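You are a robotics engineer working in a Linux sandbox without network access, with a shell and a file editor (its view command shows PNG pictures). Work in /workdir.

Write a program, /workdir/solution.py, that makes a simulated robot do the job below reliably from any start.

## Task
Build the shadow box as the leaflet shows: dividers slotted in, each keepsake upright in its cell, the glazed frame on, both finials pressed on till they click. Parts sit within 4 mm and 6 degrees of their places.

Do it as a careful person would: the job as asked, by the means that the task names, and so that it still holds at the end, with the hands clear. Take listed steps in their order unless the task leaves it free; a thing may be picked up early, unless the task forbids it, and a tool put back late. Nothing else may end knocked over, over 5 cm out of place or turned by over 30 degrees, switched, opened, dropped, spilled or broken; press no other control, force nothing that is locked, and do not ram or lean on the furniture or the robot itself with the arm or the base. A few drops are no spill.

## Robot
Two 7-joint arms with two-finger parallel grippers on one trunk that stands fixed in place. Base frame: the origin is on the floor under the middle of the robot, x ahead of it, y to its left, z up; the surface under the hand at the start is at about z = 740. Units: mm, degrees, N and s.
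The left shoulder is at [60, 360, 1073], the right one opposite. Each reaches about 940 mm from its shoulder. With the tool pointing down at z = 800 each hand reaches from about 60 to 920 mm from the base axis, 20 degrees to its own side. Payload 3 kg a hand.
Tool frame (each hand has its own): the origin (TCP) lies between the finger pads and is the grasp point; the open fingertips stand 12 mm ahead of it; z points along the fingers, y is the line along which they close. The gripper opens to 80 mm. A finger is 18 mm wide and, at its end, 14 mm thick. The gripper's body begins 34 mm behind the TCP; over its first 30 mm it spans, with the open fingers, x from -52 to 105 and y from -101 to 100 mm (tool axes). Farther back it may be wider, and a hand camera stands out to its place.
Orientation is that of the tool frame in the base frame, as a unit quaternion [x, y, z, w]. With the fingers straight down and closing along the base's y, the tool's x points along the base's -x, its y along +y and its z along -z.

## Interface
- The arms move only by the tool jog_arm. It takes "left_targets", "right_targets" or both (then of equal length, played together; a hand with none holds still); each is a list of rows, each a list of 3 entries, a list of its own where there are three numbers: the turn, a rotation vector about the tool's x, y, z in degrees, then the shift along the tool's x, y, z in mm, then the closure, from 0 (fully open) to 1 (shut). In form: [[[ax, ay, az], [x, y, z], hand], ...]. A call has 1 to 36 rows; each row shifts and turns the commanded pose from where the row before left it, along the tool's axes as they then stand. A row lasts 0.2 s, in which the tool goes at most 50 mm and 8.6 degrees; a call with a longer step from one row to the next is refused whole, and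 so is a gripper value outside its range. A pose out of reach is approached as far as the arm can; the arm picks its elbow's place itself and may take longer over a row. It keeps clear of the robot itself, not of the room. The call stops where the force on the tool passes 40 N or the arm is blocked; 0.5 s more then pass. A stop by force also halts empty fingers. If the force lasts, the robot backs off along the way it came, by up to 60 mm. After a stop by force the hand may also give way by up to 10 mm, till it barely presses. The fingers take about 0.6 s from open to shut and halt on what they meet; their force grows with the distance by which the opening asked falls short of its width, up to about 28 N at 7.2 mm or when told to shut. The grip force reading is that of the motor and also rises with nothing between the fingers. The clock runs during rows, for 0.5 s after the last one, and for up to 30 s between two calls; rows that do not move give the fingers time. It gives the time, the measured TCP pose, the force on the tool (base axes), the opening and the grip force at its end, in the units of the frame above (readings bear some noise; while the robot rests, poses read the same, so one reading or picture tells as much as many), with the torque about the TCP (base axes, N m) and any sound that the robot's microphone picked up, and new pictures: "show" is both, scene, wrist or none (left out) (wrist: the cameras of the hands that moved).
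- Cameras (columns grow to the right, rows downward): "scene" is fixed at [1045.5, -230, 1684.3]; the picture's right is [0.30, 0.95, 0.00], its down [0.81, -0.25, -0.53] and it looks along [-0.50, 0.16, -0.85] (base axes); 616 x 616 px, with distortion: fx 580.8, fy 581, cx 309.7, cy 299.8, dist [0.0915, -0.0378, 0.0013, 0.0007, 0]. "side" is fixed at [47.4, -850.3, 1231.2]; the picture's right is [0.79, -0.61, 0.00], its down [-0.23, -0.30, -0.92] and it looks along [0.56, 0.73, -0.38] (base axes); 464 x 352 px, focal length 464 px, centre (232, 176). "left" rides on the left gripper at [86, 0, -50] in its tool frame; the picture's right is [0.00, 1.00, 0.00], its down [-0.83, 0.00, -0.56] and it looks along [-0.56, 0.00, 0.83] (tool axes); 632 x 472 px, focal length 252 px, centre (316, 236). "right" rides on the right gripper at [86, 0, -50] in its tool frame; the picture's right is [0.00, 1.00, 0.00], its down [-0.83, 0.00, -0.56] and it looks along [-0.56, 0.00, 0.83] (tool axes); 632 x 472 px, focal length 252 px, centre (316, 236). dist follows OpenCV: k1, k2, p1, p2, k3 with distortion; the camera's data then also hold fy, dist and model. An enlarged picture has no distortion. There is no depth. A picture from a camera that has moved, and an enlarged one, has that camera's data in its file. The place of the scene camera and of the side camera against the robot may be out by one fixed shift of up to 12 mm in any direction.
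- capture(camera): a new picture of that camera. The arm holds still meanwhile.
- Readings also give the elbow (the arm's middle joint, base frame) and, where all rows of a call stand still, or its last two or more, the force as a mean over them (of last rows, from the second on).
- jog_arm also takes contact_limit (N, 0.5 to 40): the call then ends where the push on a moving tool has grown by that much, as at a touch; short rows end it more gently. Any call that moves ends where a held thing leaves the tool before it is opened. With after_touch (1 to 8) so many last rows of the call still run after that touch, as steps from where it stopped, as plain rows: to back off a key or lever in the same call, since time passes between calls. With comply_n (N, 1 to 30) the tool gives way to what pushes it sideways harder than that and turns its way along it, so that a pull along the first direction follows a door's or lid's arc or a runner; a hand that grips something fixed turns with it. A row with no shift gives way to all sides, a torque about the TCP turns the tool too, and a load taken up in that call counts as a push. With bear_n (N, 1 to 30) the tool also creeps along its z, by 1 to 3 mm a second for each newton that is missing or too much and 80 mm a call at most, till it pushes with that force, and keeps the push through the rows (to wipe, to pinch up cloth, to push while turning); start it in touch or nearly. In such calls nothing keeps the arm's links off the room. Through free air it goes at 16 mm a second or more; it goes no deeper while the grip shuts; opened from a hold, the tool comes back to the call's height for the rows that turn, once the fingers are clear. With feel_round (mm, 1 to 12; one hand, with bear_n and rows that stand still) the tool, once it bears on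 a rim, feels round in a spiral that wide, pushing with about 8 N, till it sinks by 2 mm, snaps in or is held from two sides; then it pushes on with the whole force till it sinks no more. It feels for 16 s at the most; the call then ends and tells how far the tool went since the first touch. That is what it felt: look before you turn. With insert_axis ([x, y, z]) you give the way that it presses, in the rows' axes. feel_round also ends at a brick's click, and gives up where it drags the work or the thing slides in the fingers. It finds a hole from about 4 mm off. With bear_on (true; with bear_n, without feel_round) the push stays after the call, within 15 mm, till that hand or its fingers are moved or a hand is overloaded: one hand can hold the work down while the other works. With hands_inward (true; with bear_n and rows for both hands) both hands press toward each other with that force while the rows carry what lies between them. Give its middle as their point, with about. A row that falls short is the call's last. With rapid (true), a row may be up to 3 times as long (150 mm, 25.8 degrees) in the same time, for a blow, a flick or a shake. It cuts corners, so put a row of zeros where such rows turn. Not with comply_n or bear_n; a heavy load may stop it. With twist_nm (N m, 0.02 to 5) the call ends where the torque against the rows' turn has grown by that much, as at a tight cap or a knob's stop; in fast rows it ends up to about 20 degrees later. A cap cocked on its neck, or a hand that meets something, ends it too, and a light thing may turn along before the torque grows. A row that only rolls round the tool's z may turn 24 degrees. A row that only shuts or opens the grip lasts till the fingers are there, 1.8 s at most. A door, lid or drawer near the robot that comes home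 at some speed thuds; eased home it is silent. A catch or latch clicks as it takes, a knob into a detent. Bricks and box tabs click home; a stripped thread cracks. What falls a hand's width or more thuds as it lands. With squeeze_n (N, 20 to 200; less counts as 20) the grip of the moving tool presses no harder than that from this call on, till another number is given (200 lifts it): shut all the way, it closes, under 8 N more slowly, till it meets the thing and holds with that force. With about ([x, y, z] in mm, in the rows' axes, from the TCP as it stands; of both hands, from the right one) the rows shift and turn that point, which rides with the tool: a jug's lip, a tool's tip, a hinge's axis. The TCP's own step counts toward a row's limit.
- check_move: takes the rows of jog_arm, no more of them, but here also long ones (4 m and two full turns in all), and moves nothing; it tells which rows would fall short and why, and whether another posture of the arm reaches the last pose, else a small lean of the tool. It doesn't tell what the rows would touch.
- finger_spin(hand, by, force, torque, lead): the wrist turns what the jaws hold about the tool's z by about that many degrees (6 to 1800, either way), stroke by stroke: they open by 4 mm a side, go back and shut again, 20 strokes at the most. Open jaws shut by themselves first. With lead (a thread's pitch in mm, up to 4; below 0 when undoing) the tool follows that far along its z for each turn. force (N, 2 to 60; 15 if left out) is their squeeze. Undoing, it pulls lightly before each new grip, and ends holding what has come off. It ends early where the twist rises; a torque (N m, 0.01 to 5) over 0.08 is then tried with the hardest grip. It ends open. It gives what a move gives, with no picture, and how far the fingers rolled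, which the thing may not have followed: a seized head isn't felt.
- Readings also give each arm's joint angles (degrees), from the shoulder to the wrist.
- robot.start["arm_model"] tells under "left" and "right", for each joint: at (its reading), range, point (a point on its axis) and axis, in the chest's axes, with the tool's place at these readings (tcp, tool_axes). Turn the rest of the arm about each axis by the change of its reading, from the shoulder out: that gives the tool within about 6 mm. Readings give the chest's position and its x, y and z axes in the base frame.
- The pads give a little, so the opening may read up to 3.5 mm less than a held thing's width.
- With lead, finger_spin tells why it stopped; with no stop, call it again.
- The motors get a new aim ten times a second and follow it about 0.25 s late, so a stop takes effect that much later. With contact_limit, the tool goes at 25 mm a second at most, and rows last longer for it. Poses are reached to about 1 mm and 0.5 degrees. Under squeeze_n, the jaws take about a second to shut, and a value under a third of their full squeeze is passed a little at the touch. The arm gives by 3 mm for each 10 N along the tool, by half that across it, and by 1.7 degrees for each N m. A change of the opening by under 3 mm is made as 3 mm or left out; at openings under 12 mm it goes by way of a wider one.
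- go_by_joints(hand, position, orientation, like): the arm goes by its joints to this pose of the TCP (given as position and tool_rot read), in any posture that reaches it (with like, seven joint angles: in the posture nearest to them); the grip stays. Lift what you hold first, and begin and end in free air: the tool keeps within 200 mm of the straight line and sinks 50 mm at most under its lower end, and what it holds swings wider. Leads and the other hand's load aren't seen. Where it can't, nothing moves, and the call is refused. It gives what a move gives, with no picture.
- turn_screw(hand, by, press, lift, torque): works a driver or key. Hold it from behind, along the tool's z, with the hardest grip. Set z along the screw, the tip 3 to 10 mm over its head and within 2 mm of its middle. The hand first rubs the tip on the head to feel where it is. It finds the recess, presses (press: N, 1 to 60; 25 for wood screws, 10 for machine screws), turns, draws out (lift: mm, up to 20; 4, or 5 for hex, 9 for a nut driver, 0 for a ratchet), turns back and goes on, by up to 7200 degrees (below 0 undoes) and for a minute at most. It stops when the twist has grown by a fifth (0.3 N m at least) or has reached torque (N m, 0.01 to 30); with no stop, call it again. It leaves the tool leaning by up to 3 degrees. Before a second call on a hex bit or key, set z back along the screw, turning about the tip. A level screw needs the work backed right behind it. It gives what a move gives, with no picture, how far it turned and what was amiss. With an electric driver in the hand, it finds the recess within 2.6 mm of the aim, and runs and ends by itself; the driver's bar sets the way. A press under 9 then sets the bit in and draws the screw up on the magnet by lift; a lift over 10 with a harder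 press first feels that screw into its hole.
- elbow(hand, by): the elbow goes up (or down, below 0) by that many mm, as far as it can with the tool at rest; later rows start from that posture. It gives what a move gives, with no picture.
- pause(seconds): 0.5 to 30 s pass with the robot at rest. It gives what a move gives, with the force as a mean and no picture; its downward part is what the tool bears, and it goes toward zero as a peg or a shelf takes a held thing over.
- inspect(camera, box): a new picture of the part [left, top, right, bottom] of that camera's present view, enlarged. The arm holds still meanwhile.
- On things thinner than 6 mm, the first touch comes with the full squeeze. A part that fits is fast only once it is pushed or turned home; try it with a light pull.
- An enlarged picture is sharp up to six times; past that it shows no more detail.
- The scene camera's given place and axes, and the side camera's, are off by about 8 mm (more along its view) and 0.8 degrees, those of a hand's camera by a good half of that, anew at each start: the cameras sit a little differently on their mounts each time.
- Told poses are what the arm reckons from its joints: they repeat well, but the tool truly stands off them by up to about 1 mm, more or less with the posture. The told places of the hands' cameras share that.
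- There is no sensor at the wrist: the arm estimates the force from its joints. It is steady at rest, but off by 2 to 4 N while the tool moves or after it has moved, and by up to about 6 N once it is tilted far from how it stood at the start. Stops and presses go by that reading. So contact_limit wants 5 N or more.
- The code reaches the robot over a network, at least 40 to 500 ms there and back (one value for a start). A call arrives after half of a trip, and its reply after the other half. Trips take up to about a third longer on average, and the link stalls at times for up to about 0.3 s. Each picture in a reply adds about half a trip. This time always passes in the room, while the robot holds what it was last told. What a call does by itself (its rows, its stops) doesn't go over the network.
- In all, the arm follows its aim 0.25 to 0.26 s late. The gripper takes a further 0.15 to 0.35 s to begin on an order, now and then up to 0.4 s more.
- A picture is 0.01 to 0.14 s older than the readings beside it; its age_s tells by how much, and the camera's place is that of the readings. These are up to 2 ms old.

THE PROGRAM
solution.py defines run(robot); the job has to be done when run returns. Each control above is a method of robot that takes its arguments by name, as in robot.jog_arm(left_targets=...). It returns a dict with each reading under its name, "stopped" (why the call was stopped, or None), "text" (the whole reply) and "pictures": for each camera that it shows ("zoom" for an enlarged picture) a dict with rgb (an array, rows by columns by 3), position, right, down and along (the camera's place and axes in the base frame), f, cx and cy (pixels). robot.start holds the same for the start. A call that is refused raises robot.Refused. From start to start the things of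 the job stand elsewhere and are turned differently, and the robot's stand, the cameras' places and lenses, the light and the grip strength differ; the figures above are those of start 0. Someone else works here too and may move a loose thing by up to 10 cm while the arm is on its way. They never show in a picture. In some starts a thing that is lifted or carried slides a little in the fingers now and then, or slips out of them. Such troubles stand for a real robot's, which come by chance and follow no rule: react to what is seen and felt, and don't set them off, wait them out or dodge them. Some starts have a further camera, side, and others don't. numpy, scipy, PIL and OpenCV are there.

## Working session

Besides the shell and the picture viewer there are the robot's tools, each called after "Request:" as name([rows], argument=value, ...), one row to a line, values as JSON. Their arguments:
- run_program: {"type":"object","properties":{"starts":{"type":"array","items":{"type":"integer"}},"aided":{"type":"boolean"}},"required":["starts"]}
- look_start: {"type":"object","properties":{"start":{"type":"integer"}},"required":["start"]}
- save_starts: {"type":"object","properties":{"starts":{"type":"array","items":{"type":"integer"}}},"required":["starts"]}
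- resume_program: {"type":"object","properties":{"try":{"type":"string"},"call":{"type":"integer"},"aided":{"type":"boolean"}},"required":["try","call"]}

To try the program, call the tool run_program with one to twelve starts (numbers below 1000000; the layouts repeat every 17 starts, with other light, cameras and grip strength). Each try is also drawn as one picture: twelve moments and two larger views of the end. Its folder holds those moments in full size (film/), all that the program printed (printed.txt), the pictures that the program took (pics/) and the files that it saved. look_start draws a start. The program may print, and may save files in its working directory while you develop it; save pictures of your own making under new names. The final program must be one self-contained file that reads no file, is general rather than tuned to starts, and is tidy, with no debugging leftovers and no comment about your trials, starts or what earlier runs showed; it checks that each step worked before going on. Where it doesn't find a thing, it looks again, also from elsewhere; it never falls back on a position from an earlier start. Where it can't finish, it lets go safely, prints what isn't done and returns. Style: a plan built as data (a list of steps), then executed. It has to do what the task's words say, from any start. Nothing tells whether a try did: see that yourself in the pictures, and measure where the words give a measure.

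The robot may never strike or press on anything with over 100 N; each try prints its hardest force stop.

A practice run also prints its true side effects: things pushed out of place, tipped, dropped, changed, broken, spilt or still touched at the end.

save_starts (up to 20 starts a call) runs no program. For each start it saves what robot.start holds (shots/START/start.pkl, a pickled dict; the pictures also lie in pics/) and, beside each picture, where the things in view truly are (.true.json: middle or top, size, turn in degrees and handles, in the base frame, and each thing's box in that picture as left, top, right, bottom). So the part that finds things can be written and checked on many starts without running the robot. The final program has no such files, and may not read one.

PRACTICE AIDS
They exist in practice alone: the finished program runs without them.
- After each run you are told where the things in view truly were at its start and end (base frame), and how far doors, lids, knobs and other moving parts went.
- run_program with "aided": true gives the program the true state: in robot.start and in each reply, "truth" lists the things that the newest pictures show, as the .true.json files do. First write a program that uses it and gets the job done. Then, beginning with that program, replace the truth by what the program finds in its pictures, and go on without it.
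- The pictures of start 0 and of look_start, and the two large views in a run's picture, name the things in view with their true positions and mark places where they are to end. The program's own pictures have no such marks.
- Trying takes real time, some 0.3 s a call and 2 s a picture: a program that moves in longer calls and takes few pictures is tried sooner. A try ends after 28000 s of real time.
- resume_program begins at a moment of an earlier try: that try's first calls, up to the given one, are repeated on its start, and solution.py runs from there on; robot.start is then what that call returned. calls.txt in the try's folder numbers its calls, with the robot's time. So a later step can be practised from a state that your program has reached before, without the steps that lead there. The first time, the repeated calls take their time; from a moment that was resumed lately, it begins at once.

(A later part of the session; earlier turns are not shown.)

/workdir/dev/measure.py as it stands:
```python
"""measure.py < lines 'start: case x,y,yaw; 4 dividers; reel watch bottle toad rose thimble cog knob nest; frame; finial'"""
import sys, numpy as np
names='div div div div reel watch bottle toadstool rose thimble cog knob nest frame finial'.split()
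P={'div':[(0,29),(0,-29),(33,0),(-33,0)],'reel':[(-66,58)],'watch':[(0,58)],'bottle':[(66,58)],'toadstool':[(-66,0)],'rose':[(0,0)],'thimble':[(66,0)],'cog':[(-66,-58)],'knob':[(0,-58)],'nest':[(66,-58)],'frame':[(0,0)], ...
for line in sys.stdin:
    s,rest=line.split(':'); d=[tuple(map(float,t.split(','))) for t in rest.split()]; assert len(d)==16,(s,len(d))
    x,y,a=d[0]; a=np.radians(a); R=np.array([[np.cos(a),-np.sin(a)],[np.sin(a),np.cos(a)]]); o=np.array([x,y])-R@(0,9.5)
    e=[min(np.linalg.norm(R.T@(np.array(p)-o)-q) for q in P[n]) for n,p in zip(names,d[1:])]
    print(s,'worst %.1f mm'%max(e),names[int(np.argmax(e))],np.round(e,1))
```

Request:
run_program(starts=[289,290,291,292,293,294,295,296,297,298,299,305])

```text
start 289: the program ran to its end; ended at 1506 s after 948 calls; force stops 0; side effects: none; picture: runs/087_start289/film.png
truly, at the start (base frame, mm): shadow box case middle [650.0, -50.0, 774.0], turned -90.0 degrees; long teal divider middle [644.0, 220.0, 766.0], turned -90.0 degrees; short yellow divider middle [712.0, 220.0, 766.0], turned -90.0 degrees; long teal divider middle [678.0, 220.0, 766.0], turned -90.0 degrees; short yellow divider middle [746.0, 220.0, 766.0], turned -90.0 degrees; red cotton reel middle [448.0, 124.0, 760.0], turned -81.0 degrees; white watch face middle [521.0, 180.0, 753.0], turned -175.0 degrees; tiny green ink bottle middle [471.0, 337.0, 760.0], turned -143.0 degrees; orange toadstool middle [552.0, 320.0, 761.0], turned 178.0 degrees; pink cast rose middle [492.0, -105.0, 757.0], turned 73.0 degrees; blue thimble middle [466.0, 247.0, 759.0], turned 77.0 degrees; gold cog middle [421.0, -127.0, 751.0], turned 123.0 degrees; purple china knob middle [441.0, -229.0, 759.0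], turned 149.0 degrees; small brown nest middle [426.0, 45.0, 757.0], turned -133.0 degrees; glazed gold frame middle [601.0, -415.0, 754.0], turned 90.0 degrees; black finial middle [565.0, -189.0, 756.0], turned 158.0 degrees
truly, at the end (base frame, mm): shadow box case middle [646.0, -52.0, 774.0], turned -90.0 degrees; long teal divider middle [666.0, -52.0, 767.0], turned -90.0 degrees; short yellow divider middle [637.0, -85.0, 767.0], turned 1.0 degrees; long teal divider middle [608.0, -52.0, 767.0], turned -90.0 degrees; short yellow divider middle [637.0, -19.0, 767.0], turned 0.0 degrees; red cotton reel middle [695.0, 15.0, 766.0], turned -77.0 degrees; white watch face middle [695.0, -52.0, 759.0], turned -175.0 degrees; tiny green ink bottle middle [695.0, -117.0, 766.0], turned -142.0 degrees; orange toadstool middle [636.0, 13.0, 767.0], turned 142.0 degrees; pink cast rose middle [637.0, -53.0, 763.0], turned 37.0 degrees; blue thimble middle [638.0, -118.0, 765.0], turned 42.0 degrees; gold cog middle [578.0, 13.0, 760.0], turned 123.0 degrees; purple china knob middle [580.0, -54.0, 765.0], turned 113.0 degrees; small brown nest middle [580.0, -119.0, 766.0], turned -137.0 degrees; glazed gold frame middle [636.0, -52.0, 788.0], turned 90.0 degrees; black finial middle [636.0, 51.0, 803.0], turned 166.0 degrees

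start 290: the program ran to its end; ended at 1715 s after 1011 calls; force stops 0; side effects: none; picture: runs/087_start290/film.png
truly, at the start (base frame, mm): shadow box case middle [599.0, 0.0, 774.0], turned -90.0 degrees; long teal divider middle [594.0, 270.0, 766.0], turned -90.0 degrees; short yellow divider middle [662.0, 270.0, 766.0], turned -90.0 degrees; long teal divider middle [628.0, 270.0, 766.0], turned -90.0 degrees; short yellow divider middle [696.0, 270.0, 766.0], turned -90.0 degrees; red cotton reel middle [440.0, -70.0, 760.0], turned -90.0 degrees; white watch face middle [478.0, 160.0, 753.0], turned -177.0 degrees; tiny green ink bottle middle [465.0, 394.0, 760.0], turned -85.0 degrees; orange toadstool middle [467.0, 349.0, 761.0], turned -180.0 degrees; pink cast rose middle [450.0, -300.0, 757.0], turned -153.0 degrees; blue thimble middle [389.0, 28.0, 759.0], turned -169.0 degrees; gold cog middle [378.0, -136.0, 752.0], turned -122.0 degrees; purple china knob middle [404.0, -210.0, 759.0], turned -6.0 degrees; small brown nest middle [402.0, 116.0, 760.0], turned 145.0 degrees; glazed gold frame middle [610.0, -275.0, 754.0], turned -90.0 degrees; black finial middle [453.0, 17.0, 756.0], turned -131.0 degrees
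truly, at the end (base frame, mm): shadow box case middle [598.0, -3.0, 774.0], turned -90.0 degrees; long teal divider middle [559.0, -3.0, 767.0], turned -90.0 degrees; short yellow divider middle [589.0, -37.0, 767.0], turned 0.0 degrees; long teal divider middle [617.0, -3.0, 767.0], turned -90.0 degrees; short yellow divider middle [587.0, 29.0, 767.0], turned 0.0 degrees; red cotton reel middle [646.0, 63.0, 766.0], turned -90.0 degrees; white watch face middle [647.0, -3.0, 759.0], turned -176.0 degrees; tiny green ink bottle middle [646.0, -69.0, 766.0], turned -49.0 degrees; orange toadstool middle [587.0, 62.0, 767.0], turned -162.0 degrees; pink cast rose middle [588.0, -4.0, 763.0], turned 177.0 degrees; blue thimble middle [588.0, -69.0, 765.0], turned -133.0 degrees; gold cog middle [530.0, 62.0, 760.0], turned -123.0 degrees; purple china knob middle [530.0, -4.0, 765.0], turned -42.0 degrees; small brown nest middle [530.0, -70.0, 766.0], turned 146.0 degrees; glazed gold frame middle [589.0, -2.0, 788.0], turned -89.0 degrees; black finial middle [589.0, -106.0, 803.0], turned -130.0 degrees
Left out of place: ink bottle

start 291: the program ran to its end; ended at 1439 s after 904 calls; force stops 1, the hardest at 40 N; side effects: none; picture: runs/087_start291/film.png
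truly, at the start (base frame, mm): shadow box case middle [599.0, 0.0, 774.0], turned -90.0 degrees; long teal divider middle [594.0, 270.0, 766.0], turned -90.0 degrees; short yellow divider middle [662.0, 270.0, 766.0], turned -90.0 degrees; long teal divider middle [628.0, 270.0, 766.0], turned -90.0 degrees; short yellow divider middle [696.0, 270.0, 766.0], turned -90.0 degrees; red cotton reel middle [404.0, -351.0, 760.0], turned -147.0 degrees; white watch face middle [506.0, 202.0, 753.0], turned 19.0 degrees; tiny green ink bottle middle [416.0, -81.0, 760.0], turned 164.0 degrees; orange toadstool middle [456.0, 298.0, 761.0], turned -46.0 degrees; pink cast rose middle [375.0, 9.0, 753.0], turned 77.0 degrees; blue thimble middle [372.0, 206.0, 751.0], turned -144.0 degrees; gold cog middle [440.0, 70.0, 754.0], turned -90.0 degrees; purple china knob middle [468.0, -182.0, 759.0], turned -120.0 degrees; small brown nest middle [373.0, 139.0, 756.0], turned -34.0 degrees; glazed gold frame middle [610.0, -275.0, 754.0], turned -90.0 degrees; black finial middle [437.0, -275.0, 756.0], turned 143.0 degrees
truly, at the end (base frame, mm): shadow box case middle [599.0, -2.0, 774.0], turned -89.0 degrees; long teal divider middle [619.0, -2.0, 767.0], turned -89.0 degrees; short yellow divider middle [589.0, -36.0, 767.0], turned 1.0 degrees; long teal divider middle [560.0, -3.0, 767.0], turned -89.0 degrees; short yellow divider middle [589.0, 31.0, 767.0], turned 1.0 degrees; red cotton reel middle [646.0, 64.0, 766.0], turned -145.0 degrees; white watch face middle [648.0, -1.0, 759.0], turned 19.0 degrees; tiny green ink bottle middle [648.0, -68.0, 766.0], turned 166.0 degrees; orange toadstool middle [588.0, 63.0, 767.0], turned -80.0 degrees; pink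 cast rose middle [589.0, -3.0, 763.0], turned 41.0 degrees; blue thimble middle [590.0, -68.0, 765.0], turned -178.0 degrees; gold cog middle [530.0, 62.0, 760.0], turned -89.0 degrees; purple china knob middle [531.0, -3.0, 765.0], turned -155.0 degrees; small brown nest middle [533.0, -69.0, 766.0], turned -32.0 degrees; glazed gold frame middle [589.0, -2.0, 788.0], turned -89.0 degrees; black finial middle [587.0, 101.0, 803.0], turned 144.0 degrees

start 292: the program ran to its end; ended at 1576 s after 841 calls; force stops 0; side effects: none; picture: runs/087_start292/film.png
truly, at the start (base frame, mm): shadow box case middle [639.0, -80.0, 774.0], turned 179.0 degrees; long teal divider middle [644.0, 220.0, 766.0], turned -90.0 degrees; short yellow divider middle [712.0, 220.0, 766.0], turned -90.0 degrees; long teal divider middle [678.0, 220.0, 766.0], turned -90.0 degrees; short yellow divider middle [746.0, 220.0, 766.0], turned -90.0 degrees; red cotton reel middle [438.0, -140.0, 760.0], turned -33.0 degrees; white watch face middle [504.0, 171.0, 753.0], turned 36.0 degrees; tiny green ink bottle middle [567.0, 186.0, 760.0], turned 102.0 degrees; orange toadstool middle [493.0, 250.0, 761.0], turned 81.0 degrees; pink cast rose middle [490.0, -190.0, 757.0], turned -90.0 degrees; blue thimble middle [516.0, 348.0, 759.0], turned 118.0 degrees; gold cog middle [508.0, -270.0, 754.0], turned 134.0 degrees; purple china knob middle [477.0, 9.0, 759.0], turned -134.0 degrees; small brown nest middle [442.0, 187.0, 760.0], turned -21.0 degrees; glazed gold frame middle [674.0, -404.0, 754.0], turned 174.0 degrees; black finial middle [452.0, -73.0, 756.0], turned 163.0 degrees
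truly, at the end (base frame, mm): shadow box case middle [637.0, -81.0, 774.0], turned 179.0 degrees; long teal divider middle [637.0, -101.0, 767.0], turned -1.0 degrees; short yellow divider middle [604.0, -72.0, 767.0], turned -91.0 degrees; long teal divider middle [638.0, -43.0, 767.0], turned -1.0 degrees; short yellow divider middle [671.0, -72.0, 767.0], turned -91.0 degrees; red cotton reel middle [701.0, -132.0, 766.0], turned 18.0 degrees; white watch face middle [636.0, -131.0, 759.0], turned -21.0 degrees; tiny green ink bottle middle [570.0, -129.0, 766.0], turned 102.0 degrees; orange toadstool middle [704.0, -73.0, 767.0], turned 26.0 degrees; pink cast rose middle [637.0, -71.0, 763.0], turned -38.0 degrees; blue thimble middle [572.0, -71.0, 765.0], turned 63.0 degrees; gold cog middle [704.0, -15.0, 760.0], turned -173.0 degrees; purple china knob middle [639.0, -14.0, 765.0], turned 171.0 degrees; small brown nest middle [572.0, -13.0, 766.0], turned -22.0 degrees; glazed gold frame middle [638.0, -72.0, 788.0], turned 179.0 degrees; black finial middle [534.0, -70.0, 803.0], turned 162.0 degrees

start 293: the program ran to its end; ended at 1972 s after 960 calls; force stops 0; side effects: none; picture: runs/087_start293/film.png
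truly, at the start (base frame, mm): shadow box case middle [500.0, -50.0, 774.0], turned -90.0 degrees; long teal divider middle [494.0, 220.0, 766.0], turned -90.0 degrees; short yellow divider middle [562.0, 220.0, 766.0], turned -90.0 degrees; long teal divider middle [528.0, 220.0, 766.0], turned -90.0 degrees; short yellow divider middle [596.0, 220.0, 766.0], turned -90.0 degrees; red cotton reel middle [314.0, 121.0, 760.0], turned 121.0 degrees; white watch face middle [385.0, 247.0, 753.0], turned -166.0 degrees; tiny green ink bottle middle [319.0, 229.0, 760.0], turned 132.0 degrees; orange toadstool middle [368.0, 383.0, 757.0], turned 82.0 degrees; pink cast rose middle [264.0, -344.0, 749.0], turned 91.0 degrees; blue thimble middle [343.0, -57.0, 759.0], turned 101.0 degrees; gold cog middle [422.0, 149.0, 754.0], turned -81.0 degrees; purple china knob middle [322.0, -110.0, 759.0], turned -85.0 degrees; small brown nest middle [321.0, 311.0, 760.0], turned -105.0 degrees; glazed gold frame middle [510.0, -325.0, 754.0], turned -90.0 degrees; black finial middle [327.0, -193.0, 756.0], turned -31.0 degrees
truly, at the end (base frame, mm): shadow box case middle [502.0, -48.0, 774.0], turned -90.0 degrees; long teal divider middle [463.0, -48.0, 767.0], turned -90.0 degrees; short yellow divider middle [492.0, -81.0, 767.0], turned 0.0 degrees; long teal divider middle [521.0, -48.0, 767.0], turned -90.0 degrees; short yellow divider middle [492.0, -15.0, 767.0], turned 0.0 degrees; red cotton reel middle [549.0, 18.0, 766.0], turned 121.0 degrees; white watch face middle [550.0, -48.0, 759.0], turned -165.0 degrees; tiny green ink bottle middle [550.0, -114.0, 766.0], turned 133.0 degrees; orange toadstool middle [492.0, 18.0, 767.0], turned 98.0 degrees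; pink cast rose middle [492.0, -48.0, 763.0], turned 56.0 degrees; blue thimble middle [492.0, -114.0, 765.0], turned 66.0 degrees; gold cog middle [422.0, 149.0, 754.0], turned -81.0 degrees; purple china knob middle [322.0, -110.0, 759.0], turned -85.0 degrees; small brown nest middle [433.0, -117.0, 766.0], turned 98.0 degrees; glazed gold frame middle [510.0, -325.0, 754.0], turned -90.0 degrees; black finial middle [327.0, -193.0, 756.0], turned -31.0 degrees
Stopped: stopped in row 19 (left hand): the held thing left the tool; the commanded pose is now the measured one. Not done: stand in the nest at (66, -58); stand in the china knob at (0, -58); stand in the cog at (-66, -58); lay on the glazed frame at (0, 0); set on the finial at (103, 0); set on the finial at (-103, 0); press on the finial at (103, 0); press on the finial at (-103, 0)

start 294: the program ran to its end; ended at 1363 s after 874 calls; force stops 0; side effects: none; picture: runs/087_start294/film.png
truly, at the start (base frame, mm): shadow box case middle [500.0, -50.0, 774.0], turned -90.0 degrees; long teal divider middle [494.0, 220.0, 766.0], turned -90.0 degrees; short yellow divider middle [562.0, 220.0, 766.0], turned -90.0 degrees; long teal divider middle [528.0, 220.0, 766.0], turned -90.0 degrees; short yellow divider middle [596.0, 220.0, 766.0], turned -90.0 degrees; red cotton reel middle [355.0, 113.0, 760.0], turned 80.0 degrees; white watch face middle [318.0, -64.0, 753.0], turned 73.0 degrees; tiny green ink bottle middle [288.0, 88.0, 760.0], turned -113.0 degrees; orange toadstool middle [454.0, 322.0, 761.0], turned 59.0 degrees; pink cast rose middle [278.0, -152.0, 754.0], turned 103.0 degrees; blue thimble middle [366.0, 316.0, 759.0], turned 175.0 degrees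; gold cog middle [305.0, -309.0, 754.0], turned 174.0 degrees; purple china knob middle [315.0, 255.0, 759.0], turned 65.0 degrees; small brown nest middle [300.0, 175.0, 760.0], turned -56.0 degrees; glazed gold frame middle [510.0, -325.0, 754.0], turned -90.0 degrees; black finial middle [277.0, 30.0, 748.0], turned -26.0 degrees
truly, at the end (base frame, mm): shadow box case middle [495.0, -48.0, 774.0], turned -90.0 degrees; long teal divider middle [515.0, -49.0, 767.0], turned -90.0 degrees; short yellow divider middle [486.0, -82.0, 767.0], turned 0.0 degrees; long teal divider middle [457.0, -48.0, 767.0], turned -90.0 degrees; short yellow divider middle [486.0, -15.0, 767.0], turned 0.0 degrees; red cotton reel middle [543.0, 18.0, 766.0], turned 79.0 degrees; white watch face middle [543.0, -50.0, 759.0], turned 74.0 degrees; tiny green ink bottle middle [542.0, -114.0, 766.0], turned -113.0 degrees; orange toadstool middle [486.0, 19.0, 767.0], turned 95.0 degrees; pink cast rose middle [484.0, -47.0, 763.0], turned 141.0 degrees; blue thimble middle [483.0, -112.0, 765.0], turned -156.0 degrees; gold cog middle [427.0, 18.0, 760.0], turned 13.0 degrees; purple china knob middle [427.0, -49.0, 765.0], turned 101.0 degrees; small brown nest middle [426.0, -113.0, 766.0], turned -57.0 degrees; glazed gold frame middle [484.0, -47.0, 788.0], turned -91.0 degrees; black finial middle [486.0, 55.0, 803.0], turned -24.0 degrees

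start 295: the program ran to its end; ended at 1964 s after 956 calls; force stops 0; side effects: none; picture: runs/087_start295/film.png
truly, at the start (base frame, mm): shadow box case middle [500.0, -50.0, 774.0], turned -90.0 degrees; long teal divider middle [494.0, 220.0, 766.0], turned -90.0 degrees; short yellow divider middle [562.0, 220.0, 766.0], turned -90.0 degrees; long teal divider middle [528.0, 220.0, 766.0], turned -90.0 degrees; short yellow divider middle [596.0, 220.0, 766.0], turned -90.0 degrees; red cotton reel middle [315.0, -377.0, 760.0], turned 155.0 degrees; white watch face middle [455.0, 380.0, 750.0], turned -46.0 degrees; tiny green ink bottle middle [254.0, 222.0, 752.0], turned -26.0 degrees; orange toadstool middle [348.0, 338.0, 761.0], turned 159.0 degrees; pink cast rose middle [277.0, -116.0, 753.0], turned 162.0 degrees; blue thimble middle [577.0, 89.0, 759.0], turned 42.0 degrees; gold cog middle [318.0, -38.0, 754.0], turned 88.0 degrees; purple china knob middle [310.0, 124.0, 759.0], turned -148.0 degrees; small brown nest middle [367.0, 222.0, 760.0], turned -79.0 degrees; glazed gold frame middle [510.0, -325.0, 754.0], turned -90.0 degrees; black finial middle [368.0, -141.0, 756.0], turned -93.0 degrees
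truly, at the end (base frame, mm): shadow box case middle [501.0, -49.0, 774.0], turned -92.0 degrees; long teal divider middle [462.0, -47.0, 767.0], turned -91.0 degrees; short yellow divider middle [490.0, -82.0, 767.0], turned -2.0 degrees; long teal divider middle [520.0, -49.0, 767.0], turned -92.0 degrees; short yellow divider middle [492.0, -15.0, 767.0], turned -2.0 degrees; red cotton reel middle [551.0, 16.0, 766.0], turned 148.0 degrees; white watch face middle [551.0, -50.0, 759.0], turned 41.0 degrees; tiny green ink bottle middle [546.0, -118.0, 766.0], turned -167.0 degrees; orange toadstool middle [494.0, 17.0, 767.0], turned 122.0 degrees; pink cast rose middle [490.0, -48.0, 763.0], turned -162.0 degrees; blue thimble middle [488.0, -113.0, 765.0], turned 40.0 degrees; gold cog middle [435.0, 20.0, 760.0], turned 86.0 degrees; purple china knob middle [432.0, -46.0, 765.0], turned -114.0 degrees; small brown nest middle [429.0, -112.0, 766.0], turned -81.0 degrees; glazed gold frame middle [490.0, -48.0, 788.0], turned -92.0 degrees; black finial middle [488.0, -151.0, 803.0], turned -111.0 degrees

start 296: the program ran to its end; ended at 1739 s after 939 calls; force stops 0; side effects: none; picture: runs/087_start296/film.png
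truly, at the start (base frame, mm): shadow box case middle [600.0, 0.0, 774.0], turned -90.0 degrees; long teal divider middle [594.0, 270.0, 766.0], turned -90.0 degrees; short yellow divider middle [662.0, 270.0, 766.0], turned -90.0 degrees; long teal divider middle [628.0, 270.0, 766.0], turned -90.0 degrees; short yellow divider middle [696.0, 270.0, 766.0], turned -90.0 degrees; red cotton reel middle [370.0, 57.0, 756.0], turned -87.0 degrees; white watch face middle [380.0, 293.0, 752.0], turned 73.0 degrees; tiny green ink bottle middle [418.0, 224.0, 760.0], turned -129.0 degrees; orange toadstool middle [433.0, 172.0, 761.0], turned 165.0 degrees; pink cast rose middle [386.0, -335.0, 757.0], turned 98.0 degrees; blue thimble middle [581.0, 446.0, 749.0], turned -1.0 degrees; gold cog middle [646.0, -167.0, 754.0], turned 123.0 degrees; purple china knob middle [510.0, -146.0, 759.0], turned -110.0 degrees; small brown nest middle [523.0, 155.0, 760.0], turned -89.0 degrees; glazed gold frame middle [649.0, -356.0, 754.0], turned -158.0 degrees; black finial middle [427.0, -181.0, 756.0], turned -141.0 degrees
truly, at the end (base frame, mm): shadow box case middle [599.0, -2.0, 774.0], turned -91.0 degrees; long teal divider middle [561.0, -1.0, 767.0], turned -91.0 degrees; short yellow divider middle [590.0, -35.0, 767.0], turned -1.0 degrees; long teal divider middle [619.0, -2.0, 767.0], turned -91.0 degrees; short yellow divider middle [591.0, 31.0, 767.0], turned -1.0 degrees; red cotton reel middle [648.0, 63.0, 766.0], turned -88.0 degrees; white watch face middle [647.0, -3.0, 759.0], turned 107.0 degrees; tiny green ink bottle middle [647.0, -69.0, 766.0], turned -130.0 degrees; orange toadstool middle [591.0, 63.0, 767.0], turned -161.0 degrees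; pink cast rose middle [589.0, -3.0, 763.0], turned 135.0 degrees; blue thimble middle [588.0, -68.0, 765.0], turned 38.0 degrees; gold cog middle [532.0, 64.0, 760.0], turned 123.0 degrees; purple china knob middle [531.0, -2.0, 765.0], turned -129.0 degrees; small brown nest middle [530.0, -67.0, 766.0], turned -90.0 degrees; glazed gold frame middle [589.0, -1.0, 788.0], turned -91.0 degrees; black finial middle [591.0, 101.0, 803.0], turned -139.0 degrees

start 297: the program ran to its end; ended at 2090 s after 1086 calls; force stops 0; side effects: none; picture: runs/087_start297/film.png
truly, at the start (base frame, mm): shadow box case middle [650.0, -50.0, 774.0], turned -90.0 degrees; long teal divider middle [644.0, 220.0, 766.0], turned -90.0 degrees; short yellow divider middle [712.0, 220.0, 766.0], turned -90.0 degrees; long teal divider middle [678.0, 220.0, 766.0], turned -90.0 degrees; short yellow divider middle [746.0, 220.0, 766.0], turned -90.0 degrees; red cotton reel middle [426.0, 29.0, 758.0], turned -137.0 degrees; white watch face middle [541.0, 235.0, 753.0], turned 14.0 degrees; tiny green ink bottle middle [466.0, 187.0, 760.0], turned -132.0 degrees; orange toadstool middle [497.0, 108.0, 761.0], turned -108.0 degrees; pink cast rose middle [436.0, -288.0, 757.0], turned -119.0 degrees; blue thimble middle [457.0, 273.0, 759.0], turned -120.0 degrees; gold cog middle [419.0, -114.0, 750.0], turned 152.0 degrees; purple china knob middle [447.0, -52.0, 759.0], turned -89.0 degrees; small brown nest middle [493.0, 326.0, 760.0], turned 117.0 degrees; glazed gold frame middle [638.0, -349.0, 754.0], turned -4.0 degrees; black finial middle [425.0, -336.0, 748.0], turned 60.0 degrees
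truly, at the end (base frame, mm): shadow box case middle [649.0, -53.0, 774.0], turned -89.0 degrees; long teal divider middle [611.0, -53.0, 767.0], turned -89.0 degrees; short yellow divider middle [640.0, -86.0, 767.0], turned 1.0 degrees; long teal divider middle [668.0, -52.0, 767.0], turned -89.0 degrees; short yellow divider middle [638.0, -19.0, 767.0], turned 1.0 degrees; red cotton reel middle [697.0, 13.0, 766.0], turned -121.0 degrees; white watch face middle [696.0, -52.0, 759.0], turned 16.0 degrees; tiny green ink bottle middle [697.0, -120.0, 766.0], turned -132.0 degrees; orange toadstool middle [637.0, 12.0, 767.0], turned -143.0 degrees; pink cast rose middle [638.0, -54.0, 763.0], turned -140.0 degrees; blue thimble middle [640.0, -120.0, 765.0], turned -155.0 degrees; gold cog middle [580.0, 12.0, 760.0], turned 156.0 degrees; purple china knob middle [581.0, -55.0, 765.0], turned -125.0 degrees; small brown nest middle [581.0, -120.0, 766.0], turned 117.0 degrees; glazed gold frame middle [639.0, -54.0, 788.0], turned 90.0 degrees; black finial middle [640.0, -156.0, 803.0], turned 71.0 degrees

start 298: the program ran to its end; ended at 1631 s after 963 calls; force stops 0; side effects: none; picture: runs/087_start298/film.png
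truly, at the start (base frame, mm): shadow box case middle [650.0, 0.0, 774.0], turned -90.0 degrees; long teal divider middle [644.0, 270.0, 766.0], turned -90.0 degrees; short yellow divider middle [712.0, 270.0, 766.0], turned -90.0 degrees; long teal divider middle [678.0, 270.0, 766.0], turned -90.0 degrees; short yellow divider middle [746.0, 270.0, 766.0], turned -90.0 degrees; red cotton reel middle [490.0, -70.0, 760.0], turned -90.0 degrees; white watch face middle [501.0, 303.0, 753.0], turned 93.0 degrees; tiny green ink bottle middle [540.0, 395.0, 760.0], turned 80.0 degrees; orange toadstool middle [659.0, 403.0, 761.0], turned 79.0 degrees; pink cast rose middle [420.0, -25.0, 749.0], turned 149.0 degrees; blue thimble middle [422.0, 164.0, 751.0], turned -88.0 degrees; gold cog middle [444.0, 62.0, 754.0], turned 139.0 degrees; purple china knob middle [463.0, -167.0, 759.0], turned 104.0 degrees; small brown nest middle [481.0, 200.0, 760.0], turned 103.0 degrees; glazed gold frame middle [660.0, -275.0, 754.0], turned -90.0 degrees; black finial middle [613.0, -130.0, 756.0], turned 179.0 degrees
truly, at the end (base frame, mm): shadow box case middle [652.0, 1.0, 774.0], turned -90.0 degrees; long teal divider middle [671.0, 0.0, 767.0], turned -90.0 degrees; short yellow divider middle [642.0, -33.0, 767.0], turned 0.0 degrees; long teal divider middle [613.0, 1.0, 767.0], turned -91.0 degrees; short yellow divider middle [642.0, 34.0, 767.0], turned 0.0 degrees; red cotton reel middle [701.0, 64.0, 766.0], turned -91.0 degrees; white watch face middle [700.0, -1.0, 759.0], turned 92.0 degrees; tiny green ink bottle middle [699.0, -68.0, 766.0], turned 79.0 degrees; orange toadstool middle [642.0, 66.0, 767.0], turned 42.0 degrees; pink cast rose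 middle [643.0, -1.0, 763.0], turned 113.0 degrees; blue thimble middle [640.0, -67.0, 765.0], turned -124.0 degrees; gold cog middle [583.0, 66.0, 760.0], turned 139.0 degrees; purple china knob middle [584.0, 2.0, 765.0], turned 68.0 degrees; small brown nest middle [584.0, -66.0, 766.0], turned 102.0 degrees; glazed gold frame middle [642.0, 1.0, 788.0], turned -91.0 degrees; black finial middle [643.0, 104.0, 803.0], turned -72.0 degrees

start 299: the program ran to its end; ended at 1520 s after 939 calls; force stops 0; side effects: none; picture: runs/087_start299/film.png
truly, at the start (base frame, mm): shadow box case middle [549.0, 0.0, 774.0], turned -90.0 degrees; long teal divider middle [544.0, 270.0, 766.0], turned -90.0 degrees; short yellow divider middle [612.0, 270.0, 766.0], turned -90.0 degrees; long teal divider middle [578.0, 270.0, 766.0], turned -90.0 degrees; short yellow divider middle [646.0, 270.0, 766.0], turned -90.0 degrees; red cotton reel middle [324.0, -238.0, 757.0], turned 108.0 degrees; white watch face middle [426.0, 231.0, 753.0], turned -76.0 degrees; tiny green ink bottle middle [398.0, 411.0, 760.0], turned -159.0 degrees; orange toadstool middle [405.0, 299.0, 761.0], turned 177.0 degrees; pink cast rose middle [414.0, -343.0, 757.0], turned -35.0 degrees; blue thimble middle [453.0, 360.0, 759.0], turned 41.0 degrees; gold cog middle [325.0, 46.0, 751.0], turned -32.0 degrees; purple china knob middle [408.0, 159.0, 759.0], turned -41.0 degrees; small brown nest middle [343.0, 301.0, 760.0], turned -34.0 degrees; glazed gold frame middle [560.0, -275.0, 754.0], turned -90.0 degrees; black finial middle [349.0, -327.0, 756.0], turned 26.0 degrees
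truly, at the end (base frame, mm): shadow box case middle [552.0, 1.0, 774.0], turned -90.0 degrees; long teal divider middle [513.0, 1.0, 767.0], turned -90.0 degrees; short yellow divider middle [542.0, -32.0, 767.0], turned 0.0 degrees; long teal divider middle [571.0, 1.0, 767.0], turned -90.0 degrees; short yellow divider middle [542.0, 35.0, 767.0], turned 0.0 degrees; red cotton reel middle [599.0, 68.0, 766.0], turned 107.0 degrees; white watch face middle [601.0, 2.0, 759.0], turned -76.0 degrees; tiny green ink bottle middle [600.0, -64.0, 766.0], turned -159.0 degrees; orange toadstool middle [543.0, 67.0, 767.0], turned 141.0 degrees; pink cast rose middle [542.0, 1.0, 763.0], turned 1.0 degrees; blue thimble middle [543.0, -64.0, 765.0], turned 64.0 degrees; gold cog middle [485.0, 67.0, 760.0], turned -30.0 degrees; purple china knob middle [484.0, 1.0, 765.0], turned -81.0 degrees; small brown nest middle [484.0, -65.0, 766.0], turned -35.0 degrees; glazed gold frame middle [543.0, 2.0, 788.0], turned -90.0 degrees; black finial middle [542.0, 104.0, 803.0], turned 25.0 degrees

start 305: the program ran to its end; ended at 1748 s after 890 calls; force stops 0; side effects: none; picture: runs/087_start305/film.png
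truly, at the start (base frame, mm): shadow box case middle [749.0, 50.0, 774.0], turned -90.0 degrees; long teal divider middle [744.0, 320.0, 766.0], turned -90.0 degrees; short yellow divider middle [812.0, 320.0, 766.0], turned -90.0 degrees; long teal divider middle [778.0, 320.0, 766.0], turned -90.0 degrees; short yellow divider middle [846.0, 320.0, 766.0], turned -90.0 degrees; red cotton reel middle [543.0, 72.0, 760.0], turned 98.0 degrees; white watch face middle [600.0, 76.0, 753.0], turned -29.0 degrees; tiny green ink bottle middle [524.0, 158.0, 756.0], turned 84.0 degrees; orange toadstool middle [648.0, 528.0, 753.0], turned 1.0 degrees; pink cast rose middle [589.0, -260.0, 757.0], turned -127.0 degrees; blue thimble middle [693.0, 483.0, 751.0], turned -147.0 degrees; gold cog middle [530.0, 285.0, 752.0], turned 103.0 degrees; purple china knob middle [619.0, 275.0, 759.0], turned -149.0 degrees; small brown nest middle [633.0, 355.0, 760.0], turned 93.0 degrees; glazed gold frame middle [760.0, -225.0, 754.0], turned -90.0 degrees; black finial middle [587.0, -23.0, 756.0], turned -44.0 degrees
truly, at the end (base frame, mm): shadow box case middle [750.0, 49.0, 774.0], turned -89.0 degrees; long teal divider middle [769.0, 49.0, 767.0], turned -89.0 degrees; short yellow divider middle [740.0, 15.0, 767.0], turned 1.0 degrees; long teal divider middle [711.0, 48.0, 767.0], turned -89.0 degrees; short yellow divider middle [740.0, 83.0, 767.0], turned 1.0 degrees; red cotton reel middle [796.0, 116.0, 766.0], turned 100.0 degrees; white watch face middle [797.0, 50.0, 759.0], turned -28.0 degrees; tiny green ink bottle middle [799.0, -15.0, 766.0], turned 106.0 degrees; orange toadstool middle [737.0, 115.0, 767.0], turned 113.0 degrees; pink cast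 rose middle [740.0, 48.0, 763.0], turned -163.0 degrees; blue thimble middle [740.0, -17.0, 765.0], turned -91.0 degrees; gold cog middle [680.0, 113.0, 760.0], turned 107.0 degrees; purple china knob middle [681.0, 47.0, 765.0], turned 177.0 degrees; small brown nest middle [683.0, -19.0, 766.0], turned 95.0 degrees; glazed gold frame middle [741.0, 49.0, 788.0], turned -89.0 degrees; black finial middle [743.0, -54.0, 803.0], turned -43.0 degrees
```

```bash
cd /workdir && python dev/measure.py <<'E'
289: 646,-52,-90 666,-52 637,-85 608,-52 637,-19 695,15 695,-52 695,-117 636,13 637,-53 638,-118 578,13 580,-54 580,-119 636,-52 636,51
290: 598,-3,-90 559,-3 589,-37 617,-3 587,29 646,63 647,-3 646,-69 587,62 588,-4 588,-69 530,62 530,-4 530,-70 589,-2 589,-106
291: 599,-2,-89 619,-2 589,-36 560,-3 589,31 646,64 648,-1 648,-68 588,63 589,-3 590,-68 530,62 531,-3 533,-69 589,-2 587,101
292: 637,-81,179 637,-101 604,-72 638,-43 671,-72 701,-132 636,-131 570,-129 704,-73 637,-71 572,-71 704,-15 639,-14 572,-13 638,-72 534,-70
294: 495,-48,-90 515,-49 486,-82 457,-48 486,-15 543,18 543,-50 542,-114 486,19 484,-47 483,-112 427,18 427,-49 426,-113 484,-47 486,55
295: 501,-49,-92 462,-47 490,-82 520,-49 492,-15 551,16 551,-50 546,-118 494,17 490,-48 488,-113 435,20 432,-46 429,-112 490,-48 488,-151
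296: 599,-2,-91 561,-1 590,-35 619,-2 591,31 648,63 647,-3 647,-69 591,63 589,-3 588,-68 532,64 531,-2 530,-67 589,-1 591,101
297: 649,-53,-89 611,-53 640,-86 668,-52 638,-19 697,13 696,-52 697,-120 637,12 638,-54 640,-120 580,12 581,-55 581,-120 639,-54 640,-156
298: 652,1,-90 671,0 642,-33 613,1 642,34 701,64 700,-1 699,-68 642,66 643,-1 640,-67 583,66 584,2 584,-66 642,1 643,104
299: 552,1,-90 513,1 542,-32 571,1 542,35 599,68 601,2 600,-64 543,67 542,1 543,-64 485,67 484,1 484,-65 543,2 542,104
305: 750,49,-89 769,49 740,15 711,48 740,83 796,116 797,50 799,-15 737,115 740,48 740,-17 680,113 681,47 683,-19 741,49 743,-54
E
python dev/story.py runs/087_start293 | tail -70; cat dev/story.py | head -30; grep -c "left the tool" runs/08[47]*/calls.txt
```

```text
289 worst 2.5 mm knob [0.5 0.5 0.5 0.5 1.1 0.5 1.1 1.1 1.1 1.5 1.1 2.5 1.8 0.5 0.5]
290 worst 1.8 mm div [0.5 1.1 0.5 1.8 0.5 0.5 0.5 1.8 1.1 0.5 1.1 1.1 1.1 1.1 0.5]
291 worst 1.4 mm div [0.6 1.4 0.6 0.2 0.9 0.5 1.1 0.9 1.  0.7 0.9 0.5 0.4 0.5 0.7]
292 worst 1.8 mm reel [0.6 1.1 0.6 0.8 1.8 1.5 0.7 0.9 0.5 1.  0.4 1.  0.7 1.  0.3]
294 worst 3.2 mm thimble [1.1 1.1 0.5 0.5 0.5 2.1 1.5 1.1 1.8 3.2 0.5 1.1 1.8 1.8 0.5]
295 worst 2.3 mm nest [0.8 0.5 0.8 1.  1.1 1.7 1.8 0.3 1.6 2.  1.1 1.7 2.3 1.6 0.6]
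296 worst 1.3 mm cog [0.6 1.1 0.6 0.9 0.7 0.5 0.7 1.2 1.3 0.4 1.3 1.3 0.4 1.  0.3]
297 worst 2.5 mm bottle [0.8 0.2 0.8 1.5 1.1 1.5 2.5 1.6 1.7 1.1 0.4 1.  1.7 1.  1.3]
298 worst 3.4 mm bottle [1.1 1.1 0.5 0.5 3.  2.1 3.4 1.1 2.1 3.2 1.8 1.1 1.1 0.5 0.5]
299 worst 1.8 mm reel [0.5 0.5 0.5 1.1 1.8 1.1 1.1 0.5 0.5 1.1 0.5 0.5 0.5 1.1 0.5]
305 worst 2.4 mm toadstool [0.6 1.4 0.6 1.2 1.4 1.5 1.3 2.4 1.  1.7 1.6 1.7 1.1 0.5 0.7]
runs/087_start293  

"""story.py run: compact list of what each group of pictures looked at"""
import sys,glob,json,numpy as np
for D in sys.argv[1:]:
    d='/workdir/runs/'+D
    fs=sorted((f for f in glob.glob(d+'/pics/*.png') if not f.split('/')[-1].startswith('000')),key=lambda f:int(f.split('/')[-1].split('_')[0]))
    out=[]; last=None
    for f in fs[22:]:
        j=json.load(open(f[:-4]+'.json')); p=np.array(j['position']); a=np.array(j['along']); n=int(f.split('/')[-1].split('_')[0])
        c=np.array(j['right'])*(316-j['cx'])/j['f']+np.array(j['down'])*(236-j['cy'])/j['f']+a
        t=(p+c*(765-p[2])/c[2])[:2]
        k='C' if 'zoom' not in f and p[2]<960 else 'W' if 'zoom' not in f else 'b' if j['f']<600 else 'g' if j['f']<930 else 'r'
        if last and last[0]==k and (k=='W' or np.linalg.norm(last[1]-t)<(70 if k=='b' else 30)): out[-1]+='+'
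        else: out.append(f"{n}{k}" + (f"({t[0]:.0f},{t[1]:.0f})" if k in 'rC' else ''))
        last=k,t
    print(D,' '.join(out),'\n')
runs/084_start271/calls.txt:0
runs/084_start277/calls.txt:0
runs/084_start279/calls.txt:0
runs/084_start280/calls.txt:0
runs/084_start281/calls.txt:0
runs/084_start282/calls.txt:0
runs/084_start283/calls.txt:0
runs/084_start284/calls.txt:0
runs/084_start285/calls.txt:0
runs/084_start286/calls.txt:0
runs/084_start287/calls.txt:0
runs/084_start288/calls.txt:0
runs/087_start289/calls.txt:0
runs/087_start290/calls.txt:0
runs/087_start291/calls.txt:0
runs/087_start292/calls.txt:0
runs/087_start293/calls.txt:0
runs/087_start294/calls.txt:0
runs/087_start295/calls.txt:0
runs/087_start296/calls.txt:0
runs/087_start297/calls.txt:0
runs/087_start298/calls.txt:0
runs/087_start299/calls.txt:0
runs/087_start305/calls.txt:0
```

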